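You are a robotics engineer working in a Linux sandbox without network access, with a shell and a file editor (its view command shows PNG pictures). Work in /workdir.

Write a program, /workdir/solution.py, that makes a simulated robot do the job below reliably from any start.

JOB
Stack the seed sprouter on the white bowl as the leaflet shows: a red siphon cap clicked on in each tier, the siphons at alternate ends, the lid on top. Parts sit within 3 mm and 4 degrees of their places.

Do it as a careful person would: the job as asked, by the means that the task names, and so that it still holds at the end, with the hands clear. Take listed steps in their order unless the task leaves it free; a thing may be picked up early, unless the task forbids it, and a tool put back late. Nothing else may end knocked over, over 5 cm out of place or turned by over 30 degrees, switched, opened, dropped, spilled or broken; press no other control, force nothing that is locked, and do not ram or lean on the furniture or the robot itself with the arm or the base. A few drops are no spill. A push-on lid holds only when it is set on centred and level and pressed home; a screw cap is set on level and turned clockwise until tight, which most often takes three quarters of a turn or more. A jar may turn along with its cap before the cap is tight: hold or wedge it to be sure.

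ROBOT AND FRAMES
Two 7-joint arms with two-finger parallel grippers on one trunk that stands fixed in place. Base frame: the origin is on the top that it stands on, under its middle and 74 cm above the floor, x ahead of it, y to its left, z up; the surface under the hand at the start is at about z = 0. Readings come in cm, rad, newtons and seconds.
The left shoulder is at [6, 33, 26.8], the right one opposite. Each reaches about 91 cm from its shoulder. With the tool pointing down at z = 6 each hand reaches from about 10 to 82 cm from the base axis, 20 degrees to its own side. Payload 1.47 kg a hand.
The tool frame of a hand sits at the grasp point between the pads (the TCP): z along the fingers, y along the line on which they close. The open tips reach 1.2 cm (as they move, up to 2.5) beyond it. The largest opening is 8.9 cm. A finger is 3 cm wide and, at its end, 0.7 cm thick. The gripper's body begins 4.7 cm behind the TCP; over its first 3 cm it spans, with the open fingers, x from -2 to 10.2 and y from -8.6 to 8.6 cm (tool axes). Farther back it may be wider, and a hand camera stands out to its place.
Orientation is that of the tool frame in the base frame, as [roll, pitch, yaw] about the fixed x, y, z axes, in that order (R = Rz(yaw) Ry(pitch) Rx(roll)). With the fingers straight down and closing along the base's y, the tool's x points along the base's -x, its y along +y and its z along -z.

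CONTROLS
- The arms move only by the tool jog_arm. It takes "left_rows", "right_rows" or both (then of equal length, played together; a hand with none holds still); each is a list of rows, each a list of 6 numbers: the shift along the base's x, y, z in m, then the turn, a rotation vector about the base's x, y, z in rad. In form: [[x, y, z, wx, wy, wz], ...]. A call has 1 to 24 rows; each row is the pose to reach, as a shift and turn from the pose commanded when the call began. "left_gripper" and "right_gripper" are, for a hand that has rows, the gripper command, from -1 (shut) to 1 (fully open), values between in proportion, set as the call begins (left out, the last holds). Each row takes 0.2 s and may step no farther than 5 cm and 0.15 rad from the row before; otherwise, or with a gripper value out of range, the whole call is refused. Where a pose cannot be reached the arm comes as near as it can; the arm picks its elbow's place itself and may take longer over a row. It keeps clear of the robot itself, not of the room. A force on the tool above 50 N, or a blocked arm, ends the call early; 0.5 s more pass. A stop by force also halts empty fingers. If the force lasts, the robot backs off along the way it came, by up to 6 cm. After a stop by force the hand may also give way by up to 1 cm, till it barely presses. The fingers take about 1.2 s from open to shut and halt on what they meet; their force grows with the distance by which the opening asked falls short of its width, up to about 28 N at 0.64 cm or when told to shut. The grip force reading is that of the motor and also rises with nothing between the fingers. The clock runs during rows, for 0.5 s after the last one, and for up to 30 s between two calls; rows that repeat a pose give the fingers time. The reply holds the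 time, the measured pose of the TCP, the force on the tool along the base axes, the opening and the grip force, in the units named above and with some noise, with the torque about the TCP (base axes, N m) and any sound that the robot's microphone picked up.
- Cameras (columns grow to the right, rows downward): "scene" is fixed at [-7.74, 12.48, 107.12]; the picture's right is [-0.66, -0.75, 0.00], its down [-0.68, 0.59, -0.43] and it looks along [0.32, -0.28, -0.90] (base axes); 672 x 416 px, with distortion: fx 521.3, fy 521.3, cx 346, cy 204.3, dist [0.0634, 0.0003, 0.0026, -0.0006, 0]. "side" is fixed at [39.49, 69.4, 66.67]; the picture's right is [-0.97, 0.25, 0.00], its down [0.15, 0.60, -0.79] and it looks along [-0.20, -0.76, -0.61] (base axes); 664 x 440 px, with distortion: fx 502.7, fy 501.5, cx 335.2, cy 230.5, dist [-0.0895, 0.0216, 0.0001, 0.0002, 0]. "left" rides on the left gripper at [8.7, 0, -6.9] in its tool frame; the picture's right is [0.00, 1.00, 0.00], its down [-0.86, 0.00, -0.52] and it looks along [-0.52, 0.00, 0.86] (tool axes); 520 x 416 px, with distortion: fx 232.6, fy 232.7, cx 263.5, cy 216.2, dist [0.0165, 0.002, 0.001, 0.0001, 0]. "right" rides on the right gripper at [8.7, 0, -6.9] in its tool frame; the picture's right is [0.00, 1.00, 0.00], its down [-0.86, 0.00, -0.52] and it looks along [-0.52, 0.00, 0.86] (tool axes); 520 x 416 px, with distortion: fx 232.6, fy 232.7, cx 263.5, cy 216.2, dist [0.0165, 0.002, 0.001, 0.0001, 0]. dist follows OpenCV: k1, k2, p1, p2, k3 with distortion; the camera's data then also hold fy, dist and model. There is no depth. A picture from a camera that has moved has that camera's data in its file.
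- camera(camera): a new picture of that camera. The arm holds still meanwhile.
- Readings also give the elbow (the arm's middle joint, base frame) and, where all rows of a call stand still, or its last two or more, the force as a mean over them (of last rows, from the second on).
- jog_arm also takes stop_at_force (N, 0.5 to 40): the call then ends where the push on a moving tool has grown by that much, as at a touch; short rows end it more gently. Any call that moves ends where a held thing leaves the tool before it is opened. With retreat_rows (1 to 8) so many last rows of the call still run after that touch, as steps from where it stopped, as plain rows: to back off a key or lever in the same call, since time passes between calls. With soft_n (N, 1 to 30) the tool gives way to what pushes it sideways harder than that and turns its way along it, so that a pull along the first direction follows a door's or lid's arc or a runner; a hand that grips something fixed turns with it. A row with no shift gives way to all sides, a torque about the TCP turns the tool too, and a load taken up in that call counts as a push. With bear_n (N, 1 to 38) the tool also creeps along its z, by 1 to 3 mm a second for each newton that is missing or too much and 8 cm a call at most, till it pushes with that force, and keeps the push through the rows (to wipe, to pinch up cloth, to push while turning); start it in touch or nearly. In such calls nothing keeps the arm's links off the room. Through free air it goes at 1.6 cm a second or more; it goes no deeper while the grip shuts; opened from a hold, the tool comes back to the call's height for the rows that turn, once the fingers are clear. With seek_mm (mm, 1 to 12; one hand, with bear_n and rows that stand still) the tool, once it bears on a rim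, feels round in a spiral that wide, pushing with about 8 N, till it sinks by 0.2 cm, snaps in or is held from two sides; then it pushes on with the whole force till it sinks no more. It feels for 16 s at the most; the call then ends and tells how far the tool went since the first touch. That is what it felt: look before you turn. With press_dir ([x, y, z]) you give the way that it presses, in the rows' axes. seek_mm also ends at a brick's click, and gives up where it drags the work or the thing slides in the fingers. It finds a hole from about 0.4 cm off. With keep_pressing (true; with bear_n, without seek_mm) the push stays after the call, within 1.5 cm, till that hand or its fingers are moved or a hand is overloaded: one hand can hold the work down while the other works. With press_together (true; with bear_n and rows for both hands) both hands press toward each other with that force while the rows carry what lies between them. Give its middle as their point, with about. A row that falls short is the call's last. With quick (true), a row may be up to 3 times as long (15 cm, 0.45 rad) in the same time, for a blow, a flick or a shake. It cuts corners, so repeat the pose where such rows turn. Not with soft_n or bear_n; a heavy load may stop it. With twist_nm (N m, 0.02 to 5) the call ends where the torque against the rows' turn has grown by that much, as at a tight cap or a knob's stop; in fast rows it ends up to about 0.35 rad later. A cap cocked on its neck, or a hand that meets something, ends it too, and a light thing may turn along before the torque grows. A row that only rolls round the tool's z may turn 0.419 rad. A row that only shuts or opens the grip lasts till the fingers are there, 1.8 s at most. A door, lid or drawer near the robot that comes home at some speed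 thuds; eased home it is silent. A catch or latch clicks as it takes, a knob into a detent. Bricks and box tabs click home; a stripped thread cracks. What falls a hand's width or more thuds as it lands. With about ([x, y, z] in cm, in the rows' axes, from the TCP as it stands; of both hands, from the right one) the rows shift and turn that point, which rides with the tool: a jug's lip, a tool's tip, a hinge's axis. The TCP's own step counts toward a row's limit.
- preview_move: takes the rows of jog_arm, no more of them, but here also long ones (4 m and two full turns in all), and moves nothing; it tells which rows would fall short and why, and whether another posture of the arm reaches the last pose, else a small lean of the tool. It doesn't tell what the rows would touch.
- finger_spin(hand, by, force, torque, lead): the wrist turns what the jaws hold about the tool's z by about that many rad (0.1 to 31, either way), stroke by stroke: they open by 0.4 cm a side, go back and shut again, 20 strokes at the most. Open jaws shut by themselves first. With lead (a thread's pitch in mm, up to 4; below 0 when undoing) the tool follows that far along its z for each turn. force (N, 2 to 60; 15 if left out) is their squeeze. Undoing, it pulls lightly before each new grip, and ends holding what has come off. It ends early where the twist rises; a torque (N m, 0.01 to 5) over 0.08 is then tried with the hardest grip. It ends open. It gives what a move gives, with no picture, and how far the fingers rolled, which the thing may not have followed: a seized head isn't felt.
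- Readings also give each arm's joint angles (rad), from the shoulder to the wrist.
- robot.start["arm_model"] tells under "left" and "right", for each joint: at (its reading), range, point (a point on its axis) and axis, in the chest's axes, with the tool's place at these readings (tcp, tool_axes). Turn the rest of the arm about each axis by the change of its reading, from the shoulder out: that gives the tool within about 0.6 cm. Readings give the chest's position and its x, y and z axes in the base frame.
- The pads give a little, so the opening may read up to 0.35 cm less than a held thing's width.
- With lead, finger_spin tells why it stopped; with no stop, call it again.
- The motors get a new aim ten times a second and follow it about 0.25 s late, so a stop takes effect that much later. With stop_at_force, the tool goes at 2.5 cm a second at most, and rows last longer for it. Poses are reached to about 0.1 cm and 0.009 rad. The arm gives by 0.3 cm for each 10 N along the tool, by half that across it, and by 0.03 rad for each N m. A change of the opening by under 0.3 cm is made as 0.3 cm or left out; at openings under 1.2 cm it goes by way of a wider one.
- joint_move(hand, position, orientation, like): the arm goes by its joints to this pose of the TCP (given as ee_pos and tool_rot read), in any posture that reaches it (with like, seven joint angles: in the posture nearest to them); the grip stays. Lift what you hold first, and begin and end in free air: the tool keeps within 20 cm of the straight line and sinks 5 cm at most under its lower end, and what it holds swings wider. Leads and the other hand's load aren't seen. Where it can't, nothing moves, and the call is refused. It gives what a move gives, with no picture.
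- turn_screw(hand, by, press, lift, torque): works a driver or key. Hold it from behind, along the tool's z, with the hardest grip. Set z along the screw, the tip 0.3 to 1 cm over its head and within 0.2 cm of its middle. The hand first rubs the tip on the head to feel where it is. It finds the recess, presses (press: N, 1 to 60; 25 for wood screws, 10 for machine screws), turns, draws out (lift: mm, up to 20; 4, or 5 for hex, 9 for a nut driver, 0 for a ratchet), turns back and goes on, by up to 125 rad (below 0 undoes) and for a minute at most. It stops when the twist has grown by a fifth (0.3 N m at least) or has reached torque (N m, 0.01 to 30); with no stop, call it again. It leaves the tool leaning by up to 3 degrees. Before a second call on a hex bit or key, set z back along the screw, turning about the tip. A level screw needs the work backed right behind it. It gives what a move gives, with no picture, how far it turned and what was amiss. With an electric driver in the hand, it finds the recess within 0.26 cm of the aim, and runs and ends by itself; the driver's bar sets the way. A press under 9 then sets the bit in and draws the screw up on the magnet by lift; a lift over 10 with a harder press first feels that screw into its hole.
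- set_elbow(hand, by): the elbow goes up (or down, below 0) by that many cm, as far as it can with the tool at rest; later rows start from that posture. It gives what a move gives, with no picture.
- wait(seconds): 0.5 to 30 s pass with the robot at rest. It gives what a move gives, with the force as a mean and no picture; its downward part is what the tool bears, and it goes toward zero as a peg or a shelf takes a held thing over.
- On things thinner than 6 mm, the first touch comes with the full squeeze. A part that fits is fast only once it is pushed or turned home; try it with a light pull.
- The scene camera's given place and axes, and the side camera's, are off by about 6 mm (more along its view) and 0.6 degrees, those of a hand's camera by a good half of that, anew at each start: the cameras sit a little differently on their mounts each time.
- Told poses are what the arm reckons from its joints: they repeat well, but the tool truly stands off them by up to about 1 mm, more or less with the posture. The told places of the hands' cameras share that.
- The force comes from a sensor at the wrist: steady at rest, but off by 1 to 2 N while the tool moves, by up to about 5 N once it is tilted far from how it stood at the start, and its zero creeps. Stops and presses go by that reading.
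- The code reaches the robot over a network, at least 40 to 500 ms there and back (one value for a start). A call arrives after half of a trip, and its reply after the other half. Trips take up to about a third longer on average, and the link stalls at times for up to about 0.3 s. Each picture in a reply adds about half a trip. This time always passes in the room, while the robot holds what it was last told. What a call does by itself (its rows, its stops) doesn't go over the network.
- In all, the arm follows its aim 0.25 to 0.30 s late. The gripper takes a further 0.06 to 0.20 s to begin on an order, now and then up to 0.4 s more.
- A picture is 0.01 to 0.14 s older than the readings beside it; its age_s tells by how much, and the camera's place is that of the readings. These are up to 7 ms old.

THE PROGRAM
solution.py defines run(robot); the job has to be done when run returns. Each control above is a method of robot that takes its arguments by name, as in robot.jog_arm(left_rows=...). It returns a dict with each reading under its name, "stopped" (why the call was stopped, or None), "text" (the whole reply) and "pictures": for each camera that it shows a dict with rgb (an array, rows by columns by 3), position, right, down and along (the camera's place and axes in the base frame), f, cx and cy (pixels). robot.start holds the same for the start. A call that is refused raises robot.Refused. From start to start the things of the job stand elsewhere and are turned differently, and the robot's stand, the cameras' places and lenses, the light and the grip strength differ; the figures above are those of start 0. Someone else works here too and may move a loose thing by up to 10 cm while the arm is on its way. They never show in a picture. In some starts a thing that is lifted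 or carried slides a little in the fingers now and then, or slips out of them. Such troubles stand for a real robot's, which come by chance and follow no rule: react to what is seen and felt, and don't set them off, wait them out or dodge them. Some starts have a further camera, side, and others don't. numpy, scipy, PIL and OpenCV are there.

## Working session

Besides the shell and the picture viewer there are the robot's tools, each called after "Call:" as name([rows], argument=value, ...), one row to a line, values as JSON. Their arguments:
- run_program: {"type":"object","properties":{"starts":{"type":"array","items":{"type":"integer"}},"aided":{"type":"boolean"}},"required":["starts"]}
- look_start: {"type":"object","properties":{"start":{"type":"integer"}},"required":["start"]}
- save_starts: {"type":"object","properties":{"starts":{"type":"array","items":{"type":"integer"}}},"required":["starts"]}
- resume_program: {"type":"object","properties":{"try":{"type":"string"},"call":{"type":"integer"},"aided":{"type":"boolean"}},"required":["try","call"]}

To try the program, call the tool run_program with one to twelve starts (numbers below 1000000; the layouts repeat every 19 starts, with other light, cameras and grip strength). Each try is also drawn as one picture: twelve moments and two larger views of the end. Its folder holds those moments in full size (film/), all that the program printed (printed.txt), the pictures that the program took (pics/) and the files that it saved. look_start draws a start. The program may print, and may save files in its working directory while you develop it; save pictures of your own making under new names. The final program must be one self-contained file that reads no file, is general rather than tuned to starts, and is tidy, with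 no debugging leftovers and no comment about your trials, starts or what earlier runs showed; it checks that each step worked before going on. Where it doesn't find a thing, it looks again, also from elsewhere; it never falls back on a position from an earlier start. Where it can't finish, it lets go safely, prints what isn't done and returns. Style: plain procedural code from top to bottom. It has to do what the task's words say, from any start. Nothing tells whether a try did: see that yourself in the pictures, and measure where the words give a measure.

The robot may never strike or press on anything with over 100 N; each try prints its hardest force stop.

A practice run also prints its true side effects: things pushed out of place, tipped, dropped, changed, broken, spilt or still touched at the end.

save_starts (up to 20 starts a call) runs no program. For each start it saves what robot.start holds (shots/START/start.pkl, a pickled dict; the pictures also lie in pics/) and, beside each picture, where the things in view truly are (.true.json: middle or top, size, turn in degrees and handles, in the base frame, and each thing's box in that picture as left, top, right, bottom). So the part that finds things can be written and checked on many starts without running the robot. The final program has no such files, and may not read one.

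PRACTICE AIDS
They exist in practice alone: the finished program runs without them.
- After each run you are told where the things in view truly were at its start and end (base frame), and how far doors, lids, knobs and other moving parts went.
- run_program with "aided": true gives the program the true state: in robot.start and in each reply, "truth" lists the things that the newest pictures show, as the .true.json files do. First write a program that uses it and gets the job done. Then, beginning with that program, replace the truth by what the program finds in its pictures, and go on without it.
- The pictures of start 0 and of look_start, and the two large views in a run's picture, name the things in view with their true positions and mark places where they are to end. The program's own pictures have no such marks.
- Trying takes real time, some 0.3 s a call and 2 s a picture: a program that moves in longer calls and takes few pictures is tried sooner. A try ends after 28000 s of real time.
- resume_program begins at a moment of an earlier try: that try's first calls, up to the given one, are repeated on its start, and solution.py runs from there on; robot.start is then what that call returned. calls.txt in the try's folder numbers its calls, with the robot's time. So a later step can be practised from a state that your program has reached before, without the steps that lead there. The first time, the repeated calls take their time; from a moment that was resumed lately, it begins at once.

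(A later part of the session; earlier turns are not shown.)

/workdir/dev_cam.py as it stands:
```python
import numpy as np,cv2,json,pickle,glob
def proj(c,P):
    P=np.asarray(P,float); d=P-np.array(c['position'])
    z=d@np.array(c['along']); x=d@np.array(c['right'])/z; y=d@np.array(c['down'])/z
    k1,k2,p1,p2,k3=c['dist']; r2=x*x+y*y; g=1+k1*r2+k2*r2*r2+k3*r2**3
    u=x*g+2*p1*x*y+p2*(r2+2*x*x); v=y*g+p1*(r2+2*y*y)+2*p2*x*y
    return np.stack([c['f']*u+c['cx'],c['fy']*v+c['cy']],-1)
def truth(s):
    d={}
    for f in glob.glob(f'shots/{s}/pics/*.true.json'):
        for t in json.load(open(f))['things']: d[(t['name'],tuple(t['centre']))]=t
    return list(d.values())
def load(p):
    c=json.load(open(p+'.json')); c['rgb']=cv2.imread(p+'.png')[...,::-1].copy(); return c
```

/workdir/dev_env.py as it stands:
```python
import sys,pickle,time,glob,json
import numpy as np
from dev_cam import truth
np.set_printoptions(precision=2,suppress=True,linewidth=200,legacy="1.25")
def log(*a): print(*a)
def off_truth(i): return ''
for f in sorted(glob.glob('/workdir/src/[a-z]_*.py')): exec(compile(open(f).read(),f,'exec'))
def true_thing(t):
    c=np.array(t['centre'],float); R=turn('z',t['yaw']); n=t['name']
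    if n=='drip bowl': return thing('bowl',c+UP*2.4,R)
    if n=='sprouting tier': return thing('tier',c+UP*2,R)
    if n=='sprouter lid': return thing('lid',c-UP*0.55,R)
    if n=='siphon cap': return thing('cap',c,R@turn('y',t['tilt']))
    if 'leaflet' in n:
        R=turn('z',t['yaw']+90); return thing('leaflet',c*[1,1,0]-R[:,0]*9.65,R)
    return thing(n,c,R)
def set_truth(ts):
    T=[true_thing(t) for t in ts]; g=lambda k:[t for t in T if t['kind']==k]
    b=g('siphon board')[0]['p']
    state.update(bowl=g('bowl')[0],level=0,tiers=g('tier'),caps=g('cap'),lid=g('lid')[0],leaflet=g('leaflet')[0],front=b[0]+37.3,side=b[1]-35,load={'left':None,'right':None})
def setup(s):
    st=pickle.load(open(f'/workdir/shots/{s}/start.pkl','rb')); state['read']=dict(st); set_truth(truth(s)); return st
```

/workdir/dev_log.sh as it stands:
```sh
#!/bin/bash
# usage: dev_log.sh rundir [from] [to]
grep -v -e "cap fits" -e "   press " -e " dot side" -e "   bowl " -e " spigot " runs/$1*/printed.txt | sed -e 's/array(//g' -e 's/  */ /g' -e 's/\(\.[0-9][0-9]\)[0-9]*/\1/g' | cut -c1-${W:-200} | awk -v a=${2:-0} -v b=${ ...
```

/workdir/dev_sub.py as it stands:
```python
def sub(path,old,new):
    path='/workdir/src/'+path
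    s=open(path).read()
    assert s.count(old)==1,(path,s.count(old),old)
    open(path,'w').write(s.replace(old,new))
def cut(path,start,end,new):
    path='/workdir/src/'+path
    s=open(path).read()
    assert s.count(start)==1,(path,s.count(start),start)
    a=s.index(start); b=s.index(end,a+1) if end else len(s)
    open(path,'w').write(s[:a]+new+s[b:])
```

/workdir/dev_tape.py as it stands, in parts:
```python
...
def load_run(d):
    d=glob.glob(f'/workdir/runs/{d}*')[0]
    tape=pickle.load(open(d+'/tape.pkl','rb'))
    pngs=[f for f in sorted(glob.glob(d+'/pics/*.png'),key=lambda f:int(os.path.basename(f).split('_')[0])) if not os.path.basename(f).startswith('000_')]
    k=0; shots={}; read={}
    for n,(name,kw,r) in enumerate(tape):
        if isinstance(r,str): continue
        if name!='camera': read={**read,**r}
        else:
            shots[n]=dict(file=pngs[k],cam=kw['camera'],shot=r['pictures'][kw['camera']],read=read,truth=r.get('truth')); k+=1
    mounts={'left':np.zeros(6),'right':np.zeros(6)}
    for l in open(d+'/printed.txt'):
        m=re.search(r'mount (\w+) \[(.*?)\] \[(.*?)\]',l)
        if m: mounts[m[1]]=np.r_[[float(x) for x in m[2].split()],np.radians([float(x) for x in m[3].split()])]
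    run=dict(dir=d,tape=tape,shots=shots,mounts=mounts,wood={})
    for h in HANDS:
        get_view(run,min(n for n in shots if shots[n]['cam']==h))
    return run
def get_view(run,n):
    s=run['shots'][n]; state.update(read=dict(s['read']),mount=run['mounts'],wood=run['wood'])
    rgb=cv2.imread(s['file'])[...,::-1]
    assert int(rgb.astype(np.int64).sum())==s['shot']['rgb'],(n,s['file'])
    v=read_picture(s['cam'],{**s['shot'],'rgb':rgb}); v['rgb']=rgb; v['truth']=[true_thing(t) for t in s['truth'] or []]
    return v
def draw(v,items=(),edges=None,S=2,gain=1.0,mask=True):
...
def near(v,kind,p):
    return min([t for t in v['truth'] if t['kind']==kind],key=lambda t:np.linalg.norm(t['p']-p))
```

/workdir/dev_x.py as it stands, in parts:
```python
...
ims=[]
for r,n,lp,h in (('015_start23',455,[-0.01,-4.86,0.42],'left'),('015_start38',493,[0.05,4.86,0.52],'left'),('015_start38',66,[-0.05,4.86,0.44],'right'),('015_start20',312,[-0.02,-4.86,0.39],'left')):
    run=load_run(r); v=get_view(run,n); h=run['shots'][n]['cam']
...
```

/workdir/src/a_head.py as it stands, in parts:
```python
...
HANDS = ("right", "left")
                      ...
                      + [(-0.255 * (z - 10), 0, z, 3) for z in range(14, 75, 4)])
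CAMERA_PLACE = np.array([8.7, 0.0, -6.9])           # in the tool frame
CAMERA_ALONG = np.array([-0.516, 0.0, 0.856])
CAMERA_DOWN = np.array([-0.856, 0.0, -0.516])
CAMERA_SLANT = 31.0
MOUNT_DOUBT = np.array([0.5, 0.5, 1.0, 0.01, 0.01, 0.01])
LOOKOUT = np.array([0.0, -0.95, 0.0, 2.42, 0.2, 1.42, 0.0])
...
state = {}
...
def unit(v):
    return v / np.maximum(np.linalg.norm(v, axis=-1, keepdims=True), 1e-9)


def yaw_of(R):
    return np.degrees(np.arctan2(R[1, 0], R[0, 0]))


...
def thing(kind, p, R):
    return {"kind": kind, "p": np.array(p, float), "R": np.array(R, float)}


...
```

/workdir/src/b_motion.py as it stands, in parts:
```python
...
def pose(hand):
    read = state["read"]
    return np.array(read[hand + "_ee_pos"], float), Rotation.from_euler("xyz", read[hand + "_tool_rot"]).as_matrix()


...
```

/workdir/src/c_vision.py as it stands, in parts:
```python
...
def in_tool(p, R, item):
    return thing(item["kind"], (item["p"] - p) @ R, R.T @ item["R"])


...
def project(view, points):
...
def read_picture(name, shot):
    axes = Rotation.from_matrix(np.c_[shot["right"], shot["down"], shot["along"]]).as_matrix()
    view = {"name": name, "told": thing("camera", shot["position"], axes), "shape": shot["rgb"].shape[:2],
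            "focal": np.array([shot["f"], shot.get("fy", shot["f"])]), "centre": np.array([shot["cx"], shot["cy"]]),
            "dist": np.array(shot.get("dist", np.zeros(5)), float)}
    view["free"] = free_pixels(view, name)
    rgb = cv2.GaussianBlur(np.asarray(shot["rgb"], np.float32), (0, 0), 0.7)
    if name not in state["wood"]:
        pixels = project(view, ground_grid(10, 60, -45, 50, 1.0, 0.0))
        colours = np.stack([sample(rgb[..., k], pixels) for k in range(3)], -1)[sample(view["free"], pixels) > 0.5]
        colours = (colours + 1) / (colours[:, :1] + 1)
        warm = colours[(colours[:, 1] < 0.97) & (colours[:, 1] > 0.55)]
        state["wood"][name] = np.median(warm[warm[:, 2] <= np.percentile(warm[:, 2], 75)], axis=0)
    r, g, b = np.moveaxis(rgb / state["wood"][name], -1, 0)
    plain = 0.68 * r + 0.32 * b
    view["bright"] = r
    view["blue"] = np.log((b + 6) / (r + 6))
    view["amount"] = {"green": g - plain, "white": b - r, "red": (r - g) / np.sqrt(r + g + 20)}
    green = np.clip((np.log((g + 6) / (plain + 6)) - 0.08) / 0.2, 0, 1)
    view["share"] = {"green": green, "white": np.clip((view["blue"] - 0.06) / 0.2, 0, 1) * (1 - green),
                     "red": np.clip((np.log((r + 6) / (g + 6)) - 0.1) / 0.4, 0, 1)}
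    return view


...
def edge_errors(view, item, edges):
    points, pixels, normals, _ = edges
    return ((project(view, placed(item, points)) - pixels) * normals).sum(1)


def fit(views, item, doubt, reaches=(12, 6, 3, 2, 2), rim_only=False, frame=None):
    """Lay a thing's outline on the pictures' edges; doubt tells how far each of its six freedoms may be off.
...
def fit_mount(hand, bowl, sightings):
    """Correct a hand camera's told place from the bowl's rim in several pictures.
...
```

```bash
cd /workdir && ./dev_log.sh 015_start20 0 400 | head -150
```

```text
[0 0s] STEP get_ready 0 level 0
[8 13s] leaflet 0.93 [48.5 2. 0. ] 1.0
[8 13s] survey ('lid', [ 40.4, -32.5, 1.8]), 0.98) ('tier', [34.8, 23.5, 4.9]), 0.87) ('tier', [ 34.8, -12.5, 4.9]), 0.81) ('tier', [35.6, 37.1, 4.9]), 0.73) ('tier', [ 40.4, -32.5, 4.9]), 0.66) ('tie
[27 41s] mount right [-0.07 0.15 0.02] [ 0.1 -0.08 0.09] bias 0.04 [0.16 0.19 0.13 0.12 0.22 0.16] [32.3 5.08 4.76]
[48 76s] mount left [0.09 0.26 0.82] [ 0.41 -0.1 -0.21] bias 0.09 [0.16 0.19 0.15 0.11 0.18 0.12] [32.15 5.13 4.75]
[48 76s] dot -4.0
[48 76s] STEP stack_tier 0 level 0
[53 87s] tier [ 34.94 -12.85 4.8 ] -0.07 tilt 0.24 shift [ 0.14 -0.35 -0.1 ] found 1.0 0.03 ERR [ 0.04 -0.06 -0.1 ] yaw -0 tilt 0
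[53 87s] grip ('right', 0.58, [ 0. , -4.86, 0.45]), [ 0.72, -0.1 , -0. , 2.53, -0.01, 0.72, -2.42]))
[57 93s] tier [ 34.94 -12.87 4.78] -0.05 tilt 0.45 shift [ 0.01 -0.02 -0.02] found 0.92 0.03 ERR [ 0.06 -0.08 -0.12] yaw -0 tilt 0
[59 100s] lowered [0.04 0.01 0.04] [ 0.1 -0.1 0.4] False
[60 101s] shut 0.29 [-0.1 0.1 0.6] [ 0.05 -4.86 0.49]
[65 110s] in hand [ 0.12 -4.82 0.49] shift [0.07 0.04 0. ] turn [-0.1 0.44 0.13] found 1.0 0.09 ERR [ 0.08 0. -0.09] yaw -0 tilt 1
[65 110s] stack [32.32 5.07 4.72] -122.33 shift [ 0.17 -0.07 -0.03] found 0.98 0.03 tilt 0.04 ERR [ 0.12 -0.03 -0.08] yaw -0 tilt 0
[70 116s] in hand [ 0.13 -4.82 0.49] shift [ 0.01 0. -0. ] turn [ 0.16 -0.26 0.09] found 0.98 0.08 ERR [ 0.11 -0.06 -0.11] yaw -0 tilt 0
[75 123s] lowered [0.02 0.01 0.35] [-0.3 0.4 0.8] True
[75 123s] nest -0.05 [-0.1, 0.01, -0.02]
[80 129s] on stack tier [-0.02 0.05 -0.02] yaw 0.42 tilt 0.53 found 1.0 0.04 ERR [ 0.07 -0.06 -0.1 ] yaw 0 tilt 0
[80 129s] STEP fit_siphon 0 level 1
[86 138s] cap [ 23. -10.38 1.71] [-0.9 -0.43 0. ] found 0.83 0.06 ERR [ 0.1 -0.08 0.01] yaw 0 tilt 90
[89 143s] cap [ 23. -10.36 1.67] [-0.91 -0.42 0. ] found 0.87 0.05 ERR [ 0.1 -0.06 -0.03] yaw 0 tilt 90
[89 143s] end -1 facing 0.52 ratio 0.24
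[92 149s] cap [ 22.99 -10.35 1.66] [-0.9 -0.43 0. ] found 0.92 0.04 ERR [ 0.09 -0.05 -0.04] yaw 0 tilt 90
[92 149s] end -1 facing 0.52 ratio 0.24
[92 149s] end 1 facing 0.47 ratio 1.03
[92 149s] cap plan ('right', 5.07, False, 0, [0. , 0. , 1.8]), [ 1., -0., -0.]), [ 0.93, -0.41, -0. , 2.87, -0. , 0.68, -2.66]))
[96 154s] cap from hover [-0.02 -0.03 -0.01] found 0.94 ERR [ 0.07 -0.08 -0.05] yaw 0 tilt 90
[101 164s] lowered [ 0.04 -0.02 0.04] [-0.2 -0.1 0.2] False
[102 166s] shut 1.68 [-0.2 -0.1 0.2] [0.02 0. 1.84]
[107 179s] lowered [-0.02 -0.01 0.55] [-0.3 -0.2 0.5] True
[107 179s] set down -0.05 1.68
[118 193s] cap [ 34.78 -12.93 1.72] [-0.51 -0.86 0. ] found 0.83 0.05 ERR [-0.02 -0.03 0.02] yaw 0 tilt 90
[121 198s] cap [ 34.81 -12.92 1.68] [0.51 0.86 0. ] found 0.88 0.04 ERR [ 0.01 -0.02 -0.02] yaw 0 tilt 90
[121 198s] end 1 facing 0.52 ratio 1.06
[124 204s] cap [ 34.82 -12.95 1.64] [0.5 0.87 0. ] found 0.91 0.03 ERR [ 0.02 -0.05 -0.06] yaw 0 tilt 90
[124 204s] end 1 facing 0.52 ratio 1.06
[124 204s] end -1 facing 0.53 ratio 0.24
[124 204s] cap plan ('right', 2.51, True, -30, [-0.7 , -0. , 2.45]), [-0.5 , -0. , -0.87]), [ 1.2 , 0.76, -0.51, 1.65, -0.02, 1.8 , 2.72]))
[128 210s] cap from hover [ 0. 0.03 -0.01] found 0.98 ERR [ 0.02 -0.01 -0.07] yaw 0 tilt 90
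[133 220s] lowered [ 0.01 -0.05 0.08] [-0.7 0.6 -1.9] False
[134 221s] shut 1.68 [-0.5 0.5 -1.9] [-0.79 0. 2.45]
[140 236s] lowered [ 0.04 -0. 0.84] [-0.5 0.3 0. ] True
[140 236s] set down 0.24 1.68
[150 248s] cap [ 35.15 -12.88 1.9 ] [0. 0. 1.] found 0.95 0.06 ERR [ 0.05 -0.08 -0.1 ] yaw 0 tilt 0
[150 248s] end 1 facing 1.0 ratio 1.12
[150 248s] end 1 facing 0.8 ratio 1.15
[150 248s] cap plan ('right', 0.45, None, None, [0. , 0. , 2.3]), [ 0., 0., -1.]), [ 0.6 , -0.16, 0. , 2.63, 0. , 0.67, 0.34]))
[153 251s] cap from hover [ 0.04 0.01 -0.01] found 1.0 ERR [ 0.1 -0.07 -0.11] yaw 0 tilt 0
[158 261s] lowered [0. 0.05 0.02] [0. 0.2 0.2] False
[159 262s] shut 1.68 [0.1 0.2 0.3] [-0. 0. 2.31]
[164 269s] in hand [-0.21 0.07 2.41] shift [-0.21 0.07 0.1 ] turn [-0. -5.23 -0. ] found 0.9 0.11 ERR [-0.01 -0.21 -0.22] yaw 0 tilt 0
[164 269s] stack [32.35 5.03 8.09] -121.89 shift [-0.02 -0.02 -0.01] found 1.0 0.02 tilt 0.06 ERR [ 0.05 -0.07 -0.11] yaw 0 tilt 0
[167 272s] in hand [-0.23 0.07 2.4 ] shift [-0.01 0. -0.01] turn [ 0. -0.22 -0. ] found 0.95 0.11 ERR [-0.01 -0.1 -0.2 ] yaw 0 tilt 5
[167 272s] stack [32.35 5.02 8.1 ] -121.91 shift [-0.01 -0.01 0.01] found 1.0 0.03 tilt 0.04 ERR [ 0.05 -0.08 -0.1 ] yaw 0 tilt 0
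[173 278s] in hand [-0.22 0.07 2.42] shift [ 0. -0. 0.01] turn [ 0.01 -0.06 0. ] found 0.85 0.11 ERR [ 0.08 -0.19 -0.29] yaw 0 tilt 5
[179 287s] lowered [ 0.02 -0.02 1.14] [0. 0.1 0.1] True
[179 287s] cap touch [ 0.02 -0.02 0.84] [0. 0.1 0.1]
[180 305s] seek [-0.03 0.1 -0.1 ] [-0.7 -5.6 9.4]
[186 313s] stack [32.54 4.93 8.08] -125.17 shift [ 0.2 -0.09 -0.02] found 1.0 0.02 tilt 0.02 ERR [ 0.05 -0.07 -0.12] yaw -0 tilt 0
[191 321s] lowered [-0.03 0.05 0.75] [-0.2 -0.1 0.8] True
[197 327s] HEARD ['heard: snap'] snap
[201 333s] stack [32.53 4.85 8.09] -125.41 shift [-0.01 -0.08 0.02] found 1.0 0.03 tilt 0.38 ERR [ 0.13 -0.06 -0.11] yaw -0 tilt 0
[201 333s] cap in tier [ 4.86 -0.01 -1.8 ] 2.36
[201 333s] STEP stack_tier 0 level 1
[206 342s] tier [34.52 23.39 4.81] -2.94 tilt 0.04 shift [-0.28 -0.11 -0.09] found 0.94 0.03 ERR [-0.08 -0. -0.09] yaw 0 tilt 0
[206 342s] grip ('left', 0.40, [0. , 4.86, 0.45]), [ 0.16, -0.43, 0. , 2.82, -0. , 0.75, 0.11]))
[210 349s] tier [34.52 23.39 4.85] -3.02 tilt 0.03 shift [ 0. -0.01 0.03] found 1.0 0.03 ERR [-0.08 -0.01 -0.05] yaw -0 tilt 0
[215 359s] lowered [0.01 0.01 0.02] [-0.8 0.6 0.2] False
[216 361s] shut 0.29 [-0.7 0.3 0.3] [-0.02 4.86 0.47]
[222 370s] in hand [-0.03 4.77 0.48] shift [-0.01 -0.09 0.01] turn [0. 0.11 0.13] found 0.71 0.1 ERR [-0.14 -0.07 -0.02] yaw 0 tilt 0
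[222 370s] stack [32.32 4.88 8.13] -125.29 shift [-0.21 0.03 0.03] found 1.0 0.03 tilt 0.16 ERR [-0.08 -0.01 -0.07] yaw -0 tilt 0
[228 377s] in hand [-0.02 4.77 0.53] shift [0.02 0. 0.05] turn [-0.02 0.08 -0.05] found 0.87 0.08 ERR [-0.15 -0.05 -0.03] yaw -0 tilt 0
[233 384s] lowered [ 0.06 -0.04 0.38] [-0.6 0.1 0.1] True
[233 384s] nest -0.02 [0.05, -0.1, 0.0]
[238 390s] on stack tier [ 0.03 -0.03 -0. ] yaw 0.15 tilt 0.15 found 1.0 0.04 ERR [-0.14 -0.01 -0.08] yaw -0 tilt 0
[238 390s] STEP fit_siphon 0 level 2
[244 398s] cap [ 22.54 -19.33 1.88] [0. 0. 1.] found 1.0 0.05 ERR [-0.16 0.07 -0.12] yaw 0 tilt 0
[244 398s] end 1 facing 1.0 ratio 1.03
[244 398s] end 1 facing 0.8 ratio 1.15
[244 398s] cap plan ('left', 0.61, None, None, [0. , 0. , 2.3]), [ 0., 0., -1.]), [ 1.26, 0.41, 0. , 1.89, -0. , 0.84, 0.48]))
[248 402s] cap from hover [-0. 0.02 -0. ] found 1.0 ERR [-0.16 0.09 -0.12] yaw 0 tilt 0
[253 412s] lowered [ 0.01 -0.04 0.1 ] [-0.6 0.4 0.2] False
[255 414s] shut 1.68 [-0.6 0.1 -0.1] [-0.04 -0. 2.41]
[260 421s] in hand [-0.1 -0.03 2.48] shift [-0.05 -0.03 0.07] turn [ 0.01 -1.18 0. ] found 0.85 0.1 ERR [-0.21 -0.17 -0.21] yaw 0 tilt 0
[260 421s] stack [32.39 4.86 11.53] 54.79 shift [ 0.03 -0.03 0. ] found 0.98 0.02 tilt 0.1 ERR [-0.11 -0.04 -0.07] yaw -0 tilt 0
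[266 429s] in hand [-0.14 -0.09 2.51] shift [-0.05 -0.05 0.03] turn [ 0.01 -0.91 -0. ] found 0.9 0.1 ERR [-0.22 -0.12 -0.18] yaw 0 tilt 1
[272 438s] lowered [0.01 0.02 1.35] [-0.8 0.3 0.9] True
[272 438s] cap touch [0.01 0.02 1.05] [-0.8 0.3 0.9]
[273 438s] STOPPED jog_arm stopped in row 4 (left hand): it sank and bears again, or is held from two sides; the commanded pose is now the measured one
[273 442s] seek [-0.09 -0.14 -0.05] [-1. 0.2 1.4]
[279 450s] stack [32.45 4.87 11.54] 54.8 shift [0.06 0.01 0.01] found 1.0 0.02 tilt 0.16 ERR [-0.05 -0.03 -0.06] yaw -0 tilt 0
[284 458s] lowered [ 0.02 -0.02 0.7 ] [-0.6 0.2 0.9] True
[290 464s] HEARD ['heard: snap'] snap
[294 470s] stack [32.34 4.95 11.54] 54.74 shift [-0.11 0.08 0. ] found 1.0 0.03 tilt 0.02 ERR [-0.16 0.05 -0.06] yaw -0 tilt 0
[294 470s] cap in tier [ 4.87 0. -1.8 ] 2.24
[294 470s] STEP stack_tier 0 level 2
[297 475s] tier [35.21 36.56 4.81] -2.95 tilt 0.11 shift [-0.39 -0.54 -0.09] found 1.0 0.03 ERR [-0.08 -0.04 -0.09] yaw 0 tilt 0
[297 475s] grip ('left', 0.91, [ 0. , -4.86, 0.45]), [ 0.05, -0.44, 0. , 2.83, -0. , 0.75, -0. ]))
[301 483s] tier [35.23 36.56 4.82] -2.89 tilt 0.04 shift [0.01 0. 0.02] found 0.97 0.03 ERR [-0.07 -0.04 -0.08] yaw 0 tilt 0
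[306 493s] lowered [-0.07 0.03 -0.02] [-0.1 0.1 0. ] False
[307 494s] shut 0.29 [-0.2 0. -0.2] [-0.02 -4.86 0.39]
[312 502s] in hand [ 0.02 -4.78 0.42] shift [0.04 0.08 0.02] turn [-0.03 0.21 -0. ] found 0.7 0.1 ERR [-0.11 0.04 -0.05] yaw -0 tilt 0
[312 502s] stack [32.37 4.96 11.55] 54.73 shift [0.03 0.02 0.01] found 0.94 0.03 tilt 0.13 ERR [-0.13 0.06 -0.05] yaw -0 tilt 0
[318 509s] in hand [ 0.01 -4.81 0.45] shift [-0.01 -0.03 0.03] turn [ 0.22 -0.11 -0. ] found 0.89 0.08 ERR [-0.04 0.06 -0.09] yaw -0 tilt 0
[323 516s] lowered [ 0.05 -0.04 0.31] [-0.7 0.4 0.7] True
[323 516s] nest -0.09 [-0.11, -0.07, -0.01]
[328 523s] on stack tier [ 0.05 0.01 -0.05] yaw -0.21 tilt 0.04 found 1.0 0.04 ERR [-0.15 0.01 -0.09] yaw -0 tilt 0
[328 523s] STEP fit_siphon 0 level 3
[334 531s] cap [ 26.82 -23.59 1.64] [ 1. -0.07 0. ] found 0.94 0.06 ERR [-0.08 0.01 -0.06] yaw 0 tilt 90
[334 531s] end -1 facing 0.52 ratio 0.59
[337 537s] cap [ 26.8 -23.59 1.68] [ 1. -0.07 0. ] found 0.92 0.04 ERR [-0.1 0.01 -0.02] yaw 0 tilt 90
[337 537s] end -1 facing 0.52 ratio 0.58
[337 537s] end 1 facing 0.51 ratio 1.21
[337 537s] cap plan ('left', 1.77, True, 60, [-0.1 , -0. , 2.65]), [ 0.87, -0. , -0.5 ]), [0.94, 0.88, 0.16, 1.16, 0.31, 1.42, 0.9 ]))
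[341 542s] cap from hover [-0.06 -0.02 0. ] found 0.92 ERR [-0.16 -0.01 -0.02] yaw 0 tilt 90
[346 552s] lowered [0. 0.03 0.02] [-0.9 0.1 0.4] False
[347 553s] shut 1.68 [-0.9 0. 0.5] [-0.09 0. 2.69]
[355 568s] lowered [ 0.02 -0.04 0.74] [0.2 0.2 1.2] True
[355 568s] set down 0.14 1.68
[365 580s] cap [ 35. -12.8 1.9] [0. 0. 1.] found 0.98 0.05 ERR [-0.1 -0. -0.1] yaw 0 tilt 0
[365 580s] end 1 facing 1.0 ratio 1.1
[365 580s] end 1 facing 0.81 ratio 1.15
[365 580s] cap plan ('left', 0.32, None, None, [0. , 0. , 2.3]), [ 0., 0., -1.]), [ 1.01, 0.4 , -0. , 1.92, 0. , 0.83, 1.79]))
[368 583s] cap from hover [-0.03 -0.02 -0.01] found 1.0 ERR [-0.13 -0.02 -0.1 ] yaw 0 tilt 0
[373 593s] lowered [ 0.02 -0.03 -0.03] [-0.3 -0.1 0.5] False
[374 595s] shut 1.68 [-0.2 0. 0.4] [ 0. -0. 2.3]
[379 601s] in hand [-0.12 -0.06 2.38] shift [-0.13 -0.06 0.08] turn [ 0.01 -3.16 -0. ] found 0.95 0.1 ERR [-0.2 -0.12 -0.23] yaw 0 tilt 0
[379 601s] stack [32.34 4.86 14.94] -125.49 shift [-0.01 -0.06 0.03] found 1.0 0.02 tilt 0.19 ERR [-0.15 -0.04 -0.06] yaw -0 tilt 0
[385 607s] in hand [-0.12 -0.06 2.41] shift [ 0.01 -0. 0.03] turn [ 0. -0.03 0. ] found 0.9 0.1 ERR [-0.22 -0.13 -0.21] yaw 0 tilt 3
[391 618s] lowered [-0.01 -0.05 0.28] [-0.3 0.4 1.4] True
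[391 618s] cap touch [-0.01 -0.05 -0.02] [-0.3 0.4 1.4]
[397 625s] stack [32.4 4.95 14.93] -125.54 shift [ 0.05 0.09 -0.01] found 1.0 0.02 tilt 0.24 ERR [-0.1 0.06 -0.07] yaw 0 tilt 0
[400 630s] lowered [0.02 0.01 0.7 ] [-0.1 0.5 1.1] True
The sprouter is stacked.
cpu 16.7
```

```bash
cd /workdir && cat > dev_c7.py <<'EOF'
from dev_tape import *
import dev_env
def log(*a): pass
dev_env.log=log
for name in ('015_start5','015_start20','015_start23','015_start38'):
    run=load_run(name)
    txt=open(run['dir']+'/printed.txt').read()
    ends=[(int(m[1]),m[2]) for m in re.finditer(r'\[(\d+) \d+s\]\s+mount (\w+)',txt)]
    for end,hand in ends:
        ns=[n for n in sorted(run['shots']) if n<=end and run['shots'][n]['cam']==hand][-6:]
        out=[]
        for mode in ('told','rigid'):
            sight=[]; ds=[]
            for n in ns:
                v=get_view(run,n); p,R=pose(hand)
                d=v['told']['p']-(p+R@CAMERA_PLACE); ds.append(d)
                if mode=='rigid': v['told']['p']=p+R@CAMERA_PLACE
                b=[t for t in v['truth'] if t['kind']=='bowl'][0]
                seen=fit([v],b,(2,2,1,.02,.02,.2),rim_only=True)
                sight.append((v,seen['edges'][0]))
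            keep=state['mount'][hand].copy()
            bowl,worst=fit_mount(hand,b,sight)
            e=np.concatenate([edge_errors(v,bowl,ed) for v,ed in sight])
            # per view refit
            ps=np.array([fit([v],bowl,(1,1,1,.003,.003,.1),(2,2),rim_only=True)['p'] for v,_ in sight])
            out.append('%s rms %.3f scatter %s mount %s err %s'%(mode,np.sqrt(np.mean(np.minimum(e**2,1))),np.round(ps.std(0)*10,2),state['mount'][hand][:3],bowl['p']-b['p']))
            state['mount'][hand]=keep
        print(name,hand,'d',np.mean(ds,0),np.std(ds,0)); print('   ',out[0]); print('   ',out[1])
EOF
python dev_c7.py
```

```text
015_start5 right d [ 0.04  0.05 -0.05] [0.05 0.02 0.02]
    told rms 0.243 scatter [0.36 0.25 0.44] mount [-0.27 -0.01 -0.35] err [-0.    0.06 -0.03]
    rigid rms 0.304 scatter [0.14 0.39 0.37] mount [-0.19  0.18 -0.31] err [-0.04  0.02  0.01]
015_start5 left d [ 0.01 -0.1  -0.01] [0.03 0.02 0.02]
    told rms 0.367 scatter [0.31 0.31 0.5 ] mount [-0.07 -0.06 -0.04] err [ 0.   -0.11  0.05]
    rigid rms 0.324 scatter [0.3  0.24 0.52] mount [-0.1   0.04 -0.02] err [-0.   -0.02  0.05]
015_start20 right d [ 0.04 -0.05 -0.05] [0.03 0.04 0.02]
    told rms 0.264 scatter [0.19 0.19 0.25] mount [-0.07  0.15  0.02] err [ 0.1  -0.02 -0.04]
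    rigid rms 0.253 scatter [0.1  0.2  0.12] mount [-0.07  0.22  0.03] err [0.05 0.02 0.01]
015_start20 left d [-0.09 -0.   -0.01] [0.04 0.03 0.01]
    told rms 0.271 scatter [0.2  0.18 0.37] mount [0.09 0.25 0.81] err [-0.04  0.03 -0.04]
    rigid rms 0.314 scatter [0.24 0.26 0.46] mount [0.04 0.26 0.76] err [0.02 0.04 0.01]
015_start23 right d [-0.06 -0.   -0.04] [0.03 0.03 0.01]
    told rms 0.285 scatter [0.21 0.26 0.28] mount [-0.16 -0.06  0.13] err [-0.06 -0.04 -0.05]
    rigid rms 0.224 scatter [0.09 0.1  0.24] mount [-0.15 -0.06  0.16] err [-0.   -0.03  0.01]
015_start23 left d [ 0.06  0.06 -0.01] [0.03 0.03 0.02]
    told rms 0.838 scatter [0.96 0.87 0.27] mount [0.13 0.15 0.03] err [0.   0.07 0.17]
    rigid rms 0.885 scatter [0.98 0.86 0.25] mount [0.12 0.19 0.02] err [-0.07  0.01  0.23]
015_start38 right d [-0.04 -0.02 -0.05] [0.02 0.03 0.02]
    told rms 0.291 scatter [0.3  0.23 0.28] mount [0.31 0.23 0.67] err [-0.05 -0.01 -0.06]
    rigid rms 0.298 scatter [0.22 0.2  0.28] mount [0.26 0.26 0.67] err [-0.01 -0.   -0.  ]
015_start38 left d [ 0.02  0.08 -0.  ] [0.02 0.04 0.01]
    told rms 0.305 scatter [0.28 0.25 0.35] mount [ 0.   -0.31 -0.32] err [-0.09  0.01  0.03]
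    rigid rms 0.284 scatter [0.22 0.25 0.27] mount [ 0.01 -0.25 -0.33] err [-0.11 -0.07  0.04]
```

```bash
cd /workdir && cat > dev_c8.py <<'EOF'
from dev_tape import *
np.set_printoptions(precision=3)
for name in ('015_start5','015_start20'):
    run=load_run(name)
    print(run['tape'][5][2]['right_ee_pos'],run['tape'][5][2]['right_tool_rot'], run['tape'][0][2]['pictures'].keys())
    for hand in HANDS:
        P=[];A=[];B=[]
        for n,s in run['shots'].items():
            if s['cam']!=hand: continue
            v=get_view(run,n); p,R=pose(hand)
            t=in_tool(p,R,v['told']); P.append(t['p'])
            nom=np.c_[[0,1,0],unit(CAMERA_DOWN),unit(CAMERA_ALONG)]
            w=Rotation.from_matrix(t['R']@nom.T).as_rotvec(); A.append(np.degrees(w)); B.append(np.degrees(R@w))
        print(hand,len(P),np.mean(P,0),np.std(P,0),'rot tool',np.mean(A,0),np.std(A,0),'rot base',np.mean(B,0),np.std(B,0))
for s in range(0,39,4):
    st=pickle.load(open(f'shots/{s}/start.pkl','rb')); state['read']=dict(st)
    print(s,[ (np.array(st['pictures'][h]['position'])-pose(h)[0])@pose(h)[1] for h in HANDS],[np.array(st['pictures'][h]['along'])@pose(h)[1] for h in HANDS])
EOF
python dev_c8.py
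```

```text
Traceback (most recent call last):
  File "/workdir/dev_c8.py", line 5, in <module>
    print(run['tape'][5][2]['right_ee_pos'],run['tape'][5][2]['right_tool_rot'], run['tape'][0][2]['pictures'].keys())
          ~~~~~~~~~~~~~~~~~^^^^^^^^^^^^^^^^
KeyError: 'right_ee_pos'
```

```bash
cd /workdir && sed -i "s/print(run\['tape'\]\[5\].*/print([(t[0],list(t[2].keys())) for t in run['tape'][4:6]], run['tape'][4][2]['right_ee_pos'], run['tape'][4][2]['right_tool_rot'])/" dev_c8.py && python dev_c8.py
```

```text
[('wait', ['stopped', 'text', 'clock', 'left_ee_pos', 'left_tool_rot', 'left_contact_force', 'left_mean force', 'left_ft_torque', 'left_finger_gap', 'left_grasp_force', 'left_joint angles', 'left_elbow', 'right_ee_pos', 'right_tool_rot', 'right_contact_force', 'right_mean force', 'right_ft_torque', 'right_finger_gap', 'right_grasp_force', 'right_joint angles', 'right_elbow', 'chest position', 'chest axes', 'truth', 'pictures']), ('camera', ['stopped', 'text', 'taken', 'truth', 'pictures'])] [31.98, -28.39, 37.7] [-2.938, -0.248, -0.03]
right 36 [ 8.664 -0.021 -6.848] [0.055 0.051 0.027] rot tool [ 0.027 -0.064 -0.018] [0.064 0.071 0.04 ] rot base [0.082 0.047 0.021] [0.054 0.045 0.041]
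left 43 [ 8.671  0.02  -6.894] [0.067 0.073 0.028] rot tool [ 0.018 -0.071 -0.004] [0.066 0.075 0.043] rot base [0.089 0.044 0.007] [0.056 0.055 0.034]
[('joint_move', ['stopped', 'text', 'clock', 'left_ee_pos', 'left_tool_rot', 'left_contact_force', 'left_ft_torque', 'left_finger_gap', 'left_grasp_force', 'left_joint angles', 'left_elbow', 'right_ee_pos', 'right_tool_rot', 'right_contact_force', 'right_ft_torque', 'right_finger_gap', 'right_grasp_force', 'right_joint angles', 'right_elbow', 'chest position', 'chest axes', 'truth', 'pictures']), ('wait', ['stopped', 'text', 'clock', 'left_ee_pos', 'left_tool_rot', 'left_contact_force', 'left_mean force', 'left_ft_torque', 'left_finger_gap', 'left_grasp_force', 'left_joint angles', 'left_elbow', 'right_ee_pos', 'right_tool_rot', 'right_contact_force', 'right_mean force', 'right_ft_torque', 'right_finger_gap', 'right_grasp_force', 'right_joint angles', 'right_elbow', 'chest position', 'chest axes', 'truth', 'pictures'])] [31.94, -28.36, 37.73] [-2.939, -0.25, -0.03]
right 43 [ 8.652  0.024 -6.862] [0.045 0.046 0.02 ] rot tool [ 0.018 -0.045 -0.036] [0.038 0.041 0.033] rot base [0.01  0.006 0.04 ] [0.048 0.048 0.038]
left 44 [ 8.627 -0.018 -6.907] [0.048 0.062 0.026] rot tool [ 0.028 -0.042 -0.034] [0.042 0.044 0.034] rot base [0.032 0.012 0.039] [0.05  0.045 0.036]
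0 [array([ 8.66 , -0.032, -6.88 ]), array([ 8.76 ,  0.002, -6.91 ])] [array([-0.516, -0.001,  0.856]), array([-0.516,  0.   ,  0.856])]
4 [array([ 8.74 , -0.019, -6.86 ]), array([ 8.59 ,  0.051, -6.92 ])] [array([-0.519,  0.002,  0.855]), array([-0.518,  0.002,  0.855])]
8 [array([ 8.699, -0.047, -6.886]), array([ 8.71 ,  0.061, -6.94 ])] [array([-0.517, -0.   ,  0.856]), array([-0.516,  0.   ,  0.856])]
12 [array([ 8.652,  0.055, -6.875]), array([ 8.59, -0.05, -6.91])] [array([-0.516,  0.002,  0.856]), array([-0.517,  0.001,  0.856])]
16 [array([ 8.63, -0.  , -6.86]), array([ 8.666, -0.083, -6.917])] [array([-0.518,  0.001,  0.856]), array([-0.517,  0.002,  0.856])]
20 [array([ 8.63 , -0.061, -6.87 ]), array([ 8.77 ,  0.012, -6.9  ])] [array([-0.518, -0.001,  0.856]), array([-0.518,  0.001,  0.855])]
24 [array([ 8.642, -0.056, -6.865]), array([ 8.74 ,  0.044, -6.92 ])] [array([-0.517,  0.   ,  0.856]), array([-0.518,  0.002,  0.856])]
28 [array([ 8.64 ,  0.041, -6.86 ]), array([ 8.69 , -0.063, -6.89 ])] [array([-0.517,  0.   ,  0.856]), array([-0.518, -0.001,  0.855])]
32 [array([ 8.71 , -0.028, -6.83 ]), array([ 8.68 ,  0.101, -6.91 ])] [array([-0.518,  0.001,  0.855]), array([-0.518,  0.001,  0.855])]
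36 [array([ 8.676, -0.036, -6.877]), array([ 8.7  ,  0.091, -6.92 ])] [array([-0.517, -0.001,  0.856]), array([-0.518,  0.001,  0.856])]
```

```bash
cd /workdir && python - <<'EOF'
from dev_sub import *
sub('a_head.py','''CAMERA_PLACE = np.array([8.7, 0.0, -6.9])           # in the tool frame
CAMERA_ALONG = np.array([-0.516, 0.0, 0.856])
CAMERA_DOWN = np.array([-0.856, 0.0, -0.516])
CAMERA_SLANT = 31.0
''','''CAMERA_PLACE = np.array([8.66, 0.0, -6.88])         # in the tool frame
CAMERA_SLANT = 31.1
CAMERA_ALONG = np.array([-np.sin(np.radians(CAMERA_SLANT)), 0.0, np.cos(np.radians(CAMERA_SLANT))])
CAMERA_DOWN = np.cross(CAMERA_ALONG, [0.0, 1.0, 0.0])
''')
sub('c_vision.py','''    axes = Rotation.from_matrix(np.c_[shot["right"], shot["down"], shot["along"]]).as_matrix()
    view = {"name": name, "told": thing("camera", shot["position"], axes), "shape": shot["rgb"].shape[:2],
''','''    p, R = pose(name)
    told = thing("camera", p + R @ CAMERA_PLACE, R @ np.c_[[0, 1, 0], CAMERA_DOWN, CAMERA_ALONG])
    view = {"name": name, "told": told, "shape": shot["rgb"].shape[:2],
''')
EOF
cat >> dev_tape.py <<'EOF'
def recal(run):
    txt=open(run['dir']+'/printed.txt').read()
    for end,hand in [(int(m[1]),m[2]) for m in re.finditer(r'\[(\d+) \d+s\]\s+mount (\w+)',txt)]:
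        sight=[]
        for n in [n for n in sorted(run['shots']) if n<=end and run['shots'][n]['cam']==hand][-6:]:
            v=get_view(run,n); b=[t for t in v['truth'] if t['kind']=='bowl'][0]
            sight.append((v,fit([v],b,(2,2,1,.02,.02,.2),rim_only=True)['edges'][0]))
        fit_mount(hand,b,sight)
    return run
def lines(run,pat):
    return [(int(m[1]),m[0]) for m in re.finditer(r'^\[(\d+) \d+s\]\s+'+pat+'.*$',open(run['dir']+'/printed.txt').read(),re.M)]
EOF
python - <<'EOF'
import sys; sys.path.insert(0,'/workdir')
from dev_tape import *
print(CAMERA_DOWN,CAMERA_ALONG)
ims=[]
for name in ('015_start5','015_start20','015_start23','015_start38'):
    run=recal(load_run(name))
    shuts=lines(run,'shut')
    for n,l in lines(run,'in hand'):
        m,s=[x for x in shuts if x[0]<n][-1]
        if 'shut 1.6' not in s: continue
        v=get_view(run,n); hand=v['name']; p,R=pose(hand)
        lp=np.array([float(x) for x in re.findall(r'\[([^\]]*)\]',s)[-1].split()])
        cap=thing('cap',p+R@lp,R@np.diag([1,-1,-1.]))
        t=near(v,'cap',cap['p']); print(name,n,hand,lp,'true in tool',(t['p']-p)@R)
        c=project(v,cap['p']).round().astype(int)
        im=draw(v,[cap],S=4,mask=False,gain=1.2)[(c[1]-35)*4:(c[1]+35)*4,(c[0]-30)*4:(c[0]+30)*4].copy()
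        cv2.putText(im,'%s %d'%(name[9:],n),(2,14),0,0.5,(255,255,255),1); ims.append(im)
while len(ims)%7: ims.append(ims[0]*0)
cv2.imwrite('v/inhand.png',np.vstack([np.hstack(ims[i:i+7]) for i in range(0,len(ims),7)]))
EOF
```

```text
[-0.86  0.   -0.52] [-0.52  0.    0.86]
   mount right [-0.13  0.1  -0.39] [-0.36  0.01  0.08] bias 0.11896186084469411 [0.18 0.22 0.15 0.12 0.15 0.12] [36.75  4.9   4.81]
   mount left [-0.09 -0.02 -0.04] [ 0.11 -0.31 -0.04] bias 0.186172305295407 [0.19 0.07 0.15 0.18 0.13 0.14] [36.81  4.85  4.85]
015_start5 106 right [0.07 0.   2.31] true in tool [0.12 0.03 2.16]
015_start5 112 right [0.07 0.   2.31] true in tool [0.12 0.   2.11]
015_start5 233 right [-0.   -0.    2.32] true in tool [ 0.04 -0.01  2.  ]
015_start5 239 right [-0.   -0.    2.32] true in tool [0.07 0.   2.03]
015_start5 422 left [0.03 0.   2.33] true in tool [0.09 0.02 2.28]
015_start5 428 left [0.03 0.   2.33] true in tool [0.1  0.06 2.21]
   mount right [-0.09  0.18 -0.  ] [ 0.09 -0.03 -0.08] bias 0.10526445687269255 [0.1  0.24 0.08 0.12 0.11 0.13] [32.25  5.11  4.8 ]
   mount left [0.08 0.19 0.7 ] [ 0.14 -0.11 -0.23] bias 0.2496611204757938 [0.19 0.14 0.07 0.13 0.11 0.16] [32.22  5.13  4.8 ]
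015_start20 164 right [-0.    0.    2.31] true in tool [-0.02 -0.02  2.19]
015_start20 167 right [-0.    0.    2.31] true in tool [-0.11  0.03  2.21]
015_start20 173 right [-0.    0.    2.31] true in tool [-0.07 -0.09  2.14]
015_start20 260 left [-0.04 -0.    2.41] true in tool [0.17 0.01 2.27]
015_start20 266 left [-0.04 -0.    2.41] true in tool [0.09 0.   2.33]
015_start20 379 left [ 0.  -0.   2.3] true in tool [0.09 0.03 2.15]
015_start20 385 left [ 0.  -0.   2.3] true in tool [0.13 0.04 2.22]
   mount right [-0.14 -0.05  0.14] [ 0.04 -0.15  0.14] bias 0.04434712435914839 [0.08 0.22 0.1  0.1  0.09 0.14] [33.37  5.17  4.78]
   mount left [ 0.1   0.16 -0.05] [0.37 0.22 0.12] bias -0.8669680748585241 [0.23 0.25 0.31 0.42 0.29 0.17] [33.34  5.23  5.02]
015_start23 132 left [ 0.05 -0.    2.26] true in tool [-0.    0.02  2.23]
015_start23 135 left [ 0.05 -0.    2.26] true in tool [-0.01 -0.07  2.23]
015_start23 174 right [ 0.05 -0.    2.3 ] true in tool [ 0.15 -0.01  2.17]
015_start23 180 right [ 0.05 -0.    2.3 ] true in tool [ 0.15 -0.01  2.14]
015_start23 290 left [-0.04 -0.    2.29] true in tool [-0.1  -0.07  2.29]
015_start23 293 left [-0.04 -0.    2.29] true in tool [-0.14 -0.02  2.34]
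015_start23 330 right [-0.01  0.    2.31] true in tool [ 0.06 -0.04  2.14]
015_start23 335 right [-0.01  0.    2.31] true in tool [ 0.07 -0.02  2.19]
   mount right [0.33 0.27 0.61] [-0.14  0.15  0.25] bias 0.19795514958153118 [0.12 0.14 0.06 0.16 0.1  0.12] [23.44 -9.09  4.82]
   mount left [-0.02 -0.25 -0.35] [ 0.12 -0.28  0.36] bias -0.036201488547370785 [0.16 0.31 0.21 0.12 0.28 0.13] [23.34 -9.16  4.83]
015_start38 366 left [-0.04 -0.    2.38] true in tool [-0.02 -0.02  2.33]
015_start38 372 left [-0.04 -0.    2.38] true in tool [ 0.03 -0.05  2.28]
015_start38 587 left [-0.03  0.    2.25] true in tool [ 0.09 -0.05  2.25]
015_start38 593 left [-0.03  0.    2.25] true in tool [ 0.   -0.04  2.31]
```

View /workdir/v/inhand.png

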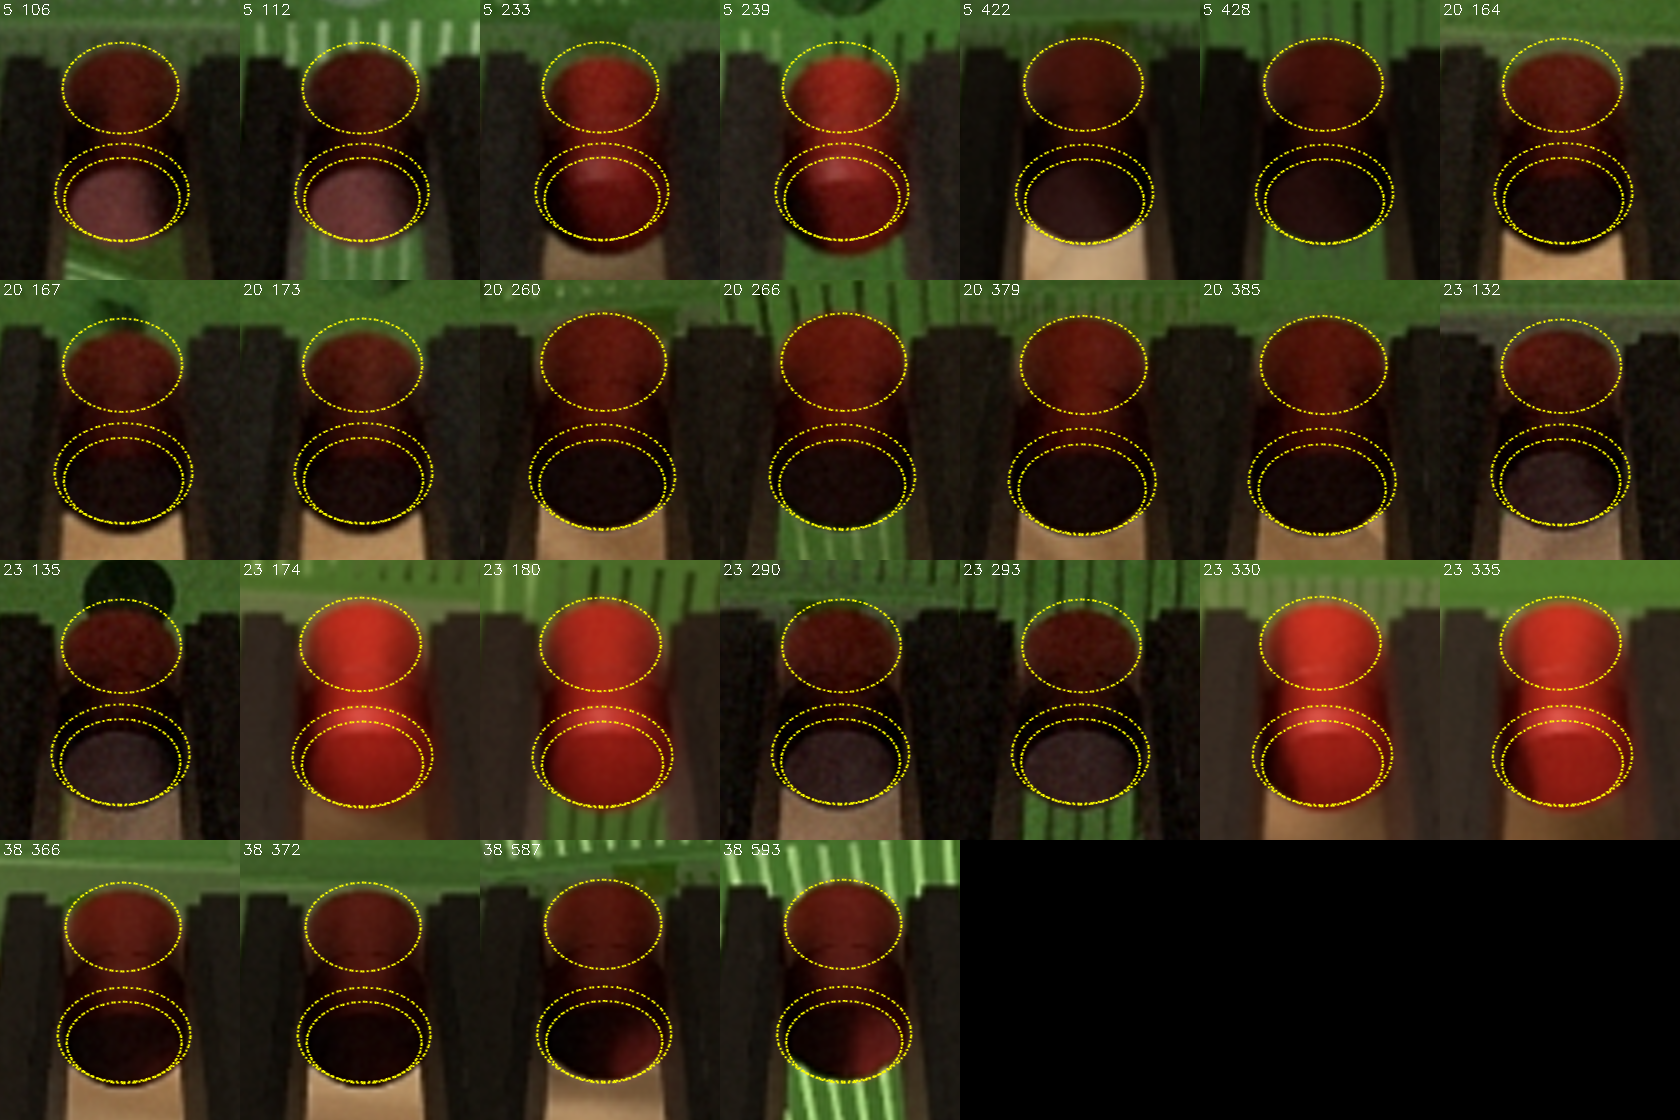

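```bash
cd /workdir && python - <<'EOF'
import sys; sys.path.insert(0,'/workdir')
from dev_tape import *
run=recal(load_run('015_start23'))
for n,l in lines(run,'(bowl|mount)'): print(l[:200])
end=lines(run,'mount left')[0][0]
ims=[]
for n in [n for n in sorted(run['shots']) if n<=end and run['shots'][n]['cam']=='left'][-6:]:
    v=get_view(run,n); b=[t for t in v['truth'] if t['kind']=='bowl'][0]
    seen=fit([v],b,(2,2,1,.02,.02,.2),rim_only=True)
    print(n,b['p'],yaw_of(b['R']),seen['p'],seen['found'])
    c=project(v,b['p']).round().astype(int); c=np.clip(c,[130,110],[390,306])
    ims.append(draw(v,[],seen['edges'][0],S=2,mask=True)[(c[1]-110)*2:(c[1]+110)*2,(c[0]-130)*2:(c[0]+130)*2])
cv2.imwrite('v/cal.png',np.vstack([np.hstack(ims[:3]),np.hstack(ims[3:])]))
EOF
```

```text
   mount right [-0.14 -0.05  0.14] [ 0.04 -0.15  0.14] bias 0.04434712435914839 [0.08 0.22 0.1  0.1  0.09 0.14] [33.37  5.17  4.78]
   mount left [ 0.1   0.16 -0.05] [0.37 0.22 0.12] bias -0.8669680748585241 [0.23 0.25 0.31 0.42 0.29 0.17] [33.34  5.23  5.02]
[13 20s]    bowl [33.41  5.35  4.89] 112.97 0.88 1.0 0.04
[16 23s]    bowl [33.18  5.36  4.93] 112.86 0.93 0.97 0.1
[19 27s]    bowl [33.45  4.91  4.95] 113.08 0.85 1.0 0.14
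[22 31s]    bowl [33.44  5.05  4.99] 112.85 0.84 1.0 0.22
[25 34s]    bowl [33.5   5.01  4.93] 112.74 0.91 1.0 0.08
[28 38s]    bowl [33.14  5.19  4.91] 112.97 0.85 0.97 0.04
[28 38s]    mount right [-0.16 -0.06  0.13] [ 0.07 -0.1   0.27] bias 0.13 [0.11 0.37 0.13 0.11 0.1  0.12] [33.34  5.16  4.75]
[34 50s]    bowl [33.23  5.29  4.78] 113.03 0.87 0.99 0.04
[37 54s]    bowl [33.26  5.42  4.78] 112.7 0.87 1.0 0.09
[40 57s]    bowl [33.59  5.56  4.76] 113.28 0.83 1.0 0.12
[43 61s]    bowl [33.45  5.29  4.66] 112.95 0.79 0.99 0.12
[46 64s]    bowl [33.6   5.19  4.77] 112.99 0.89 0.94 0.12
[49 67s]    bowl [33.43  5.06  4.76] 112.9 0.91 1.0 0.04
[49 67s]    mount left [0.13 0.15 0.03] [0.44 0.15 0.2 ] bias -0.89 [0.23 0.15 0.34 0.34 0.35 0.17] [33.4   5.27  4.97]
34 [33.4  5.2  4.8] 113.0 [33.34  5.2   4.8 ] 0.9880952380952381
37 [33.4  5.2  4.8] 113.0 [33.25  5.24  4.81] 1.0
40 [33.4  5.2  4.8] 113.0 [33.43  5.32  4.77] 1.0
43 [33.4  5.2  4.8] 113.0 [33.24  5.11  4.75] 0.9896907216494846
46 [33.4  5.2  4.8] 113.0 [33.44  5.29  4.8 ] 0.9363636363636364
49 [33.4  5.2  4.8] 113.0 [33.34  5.2   4.79] 1.0
```

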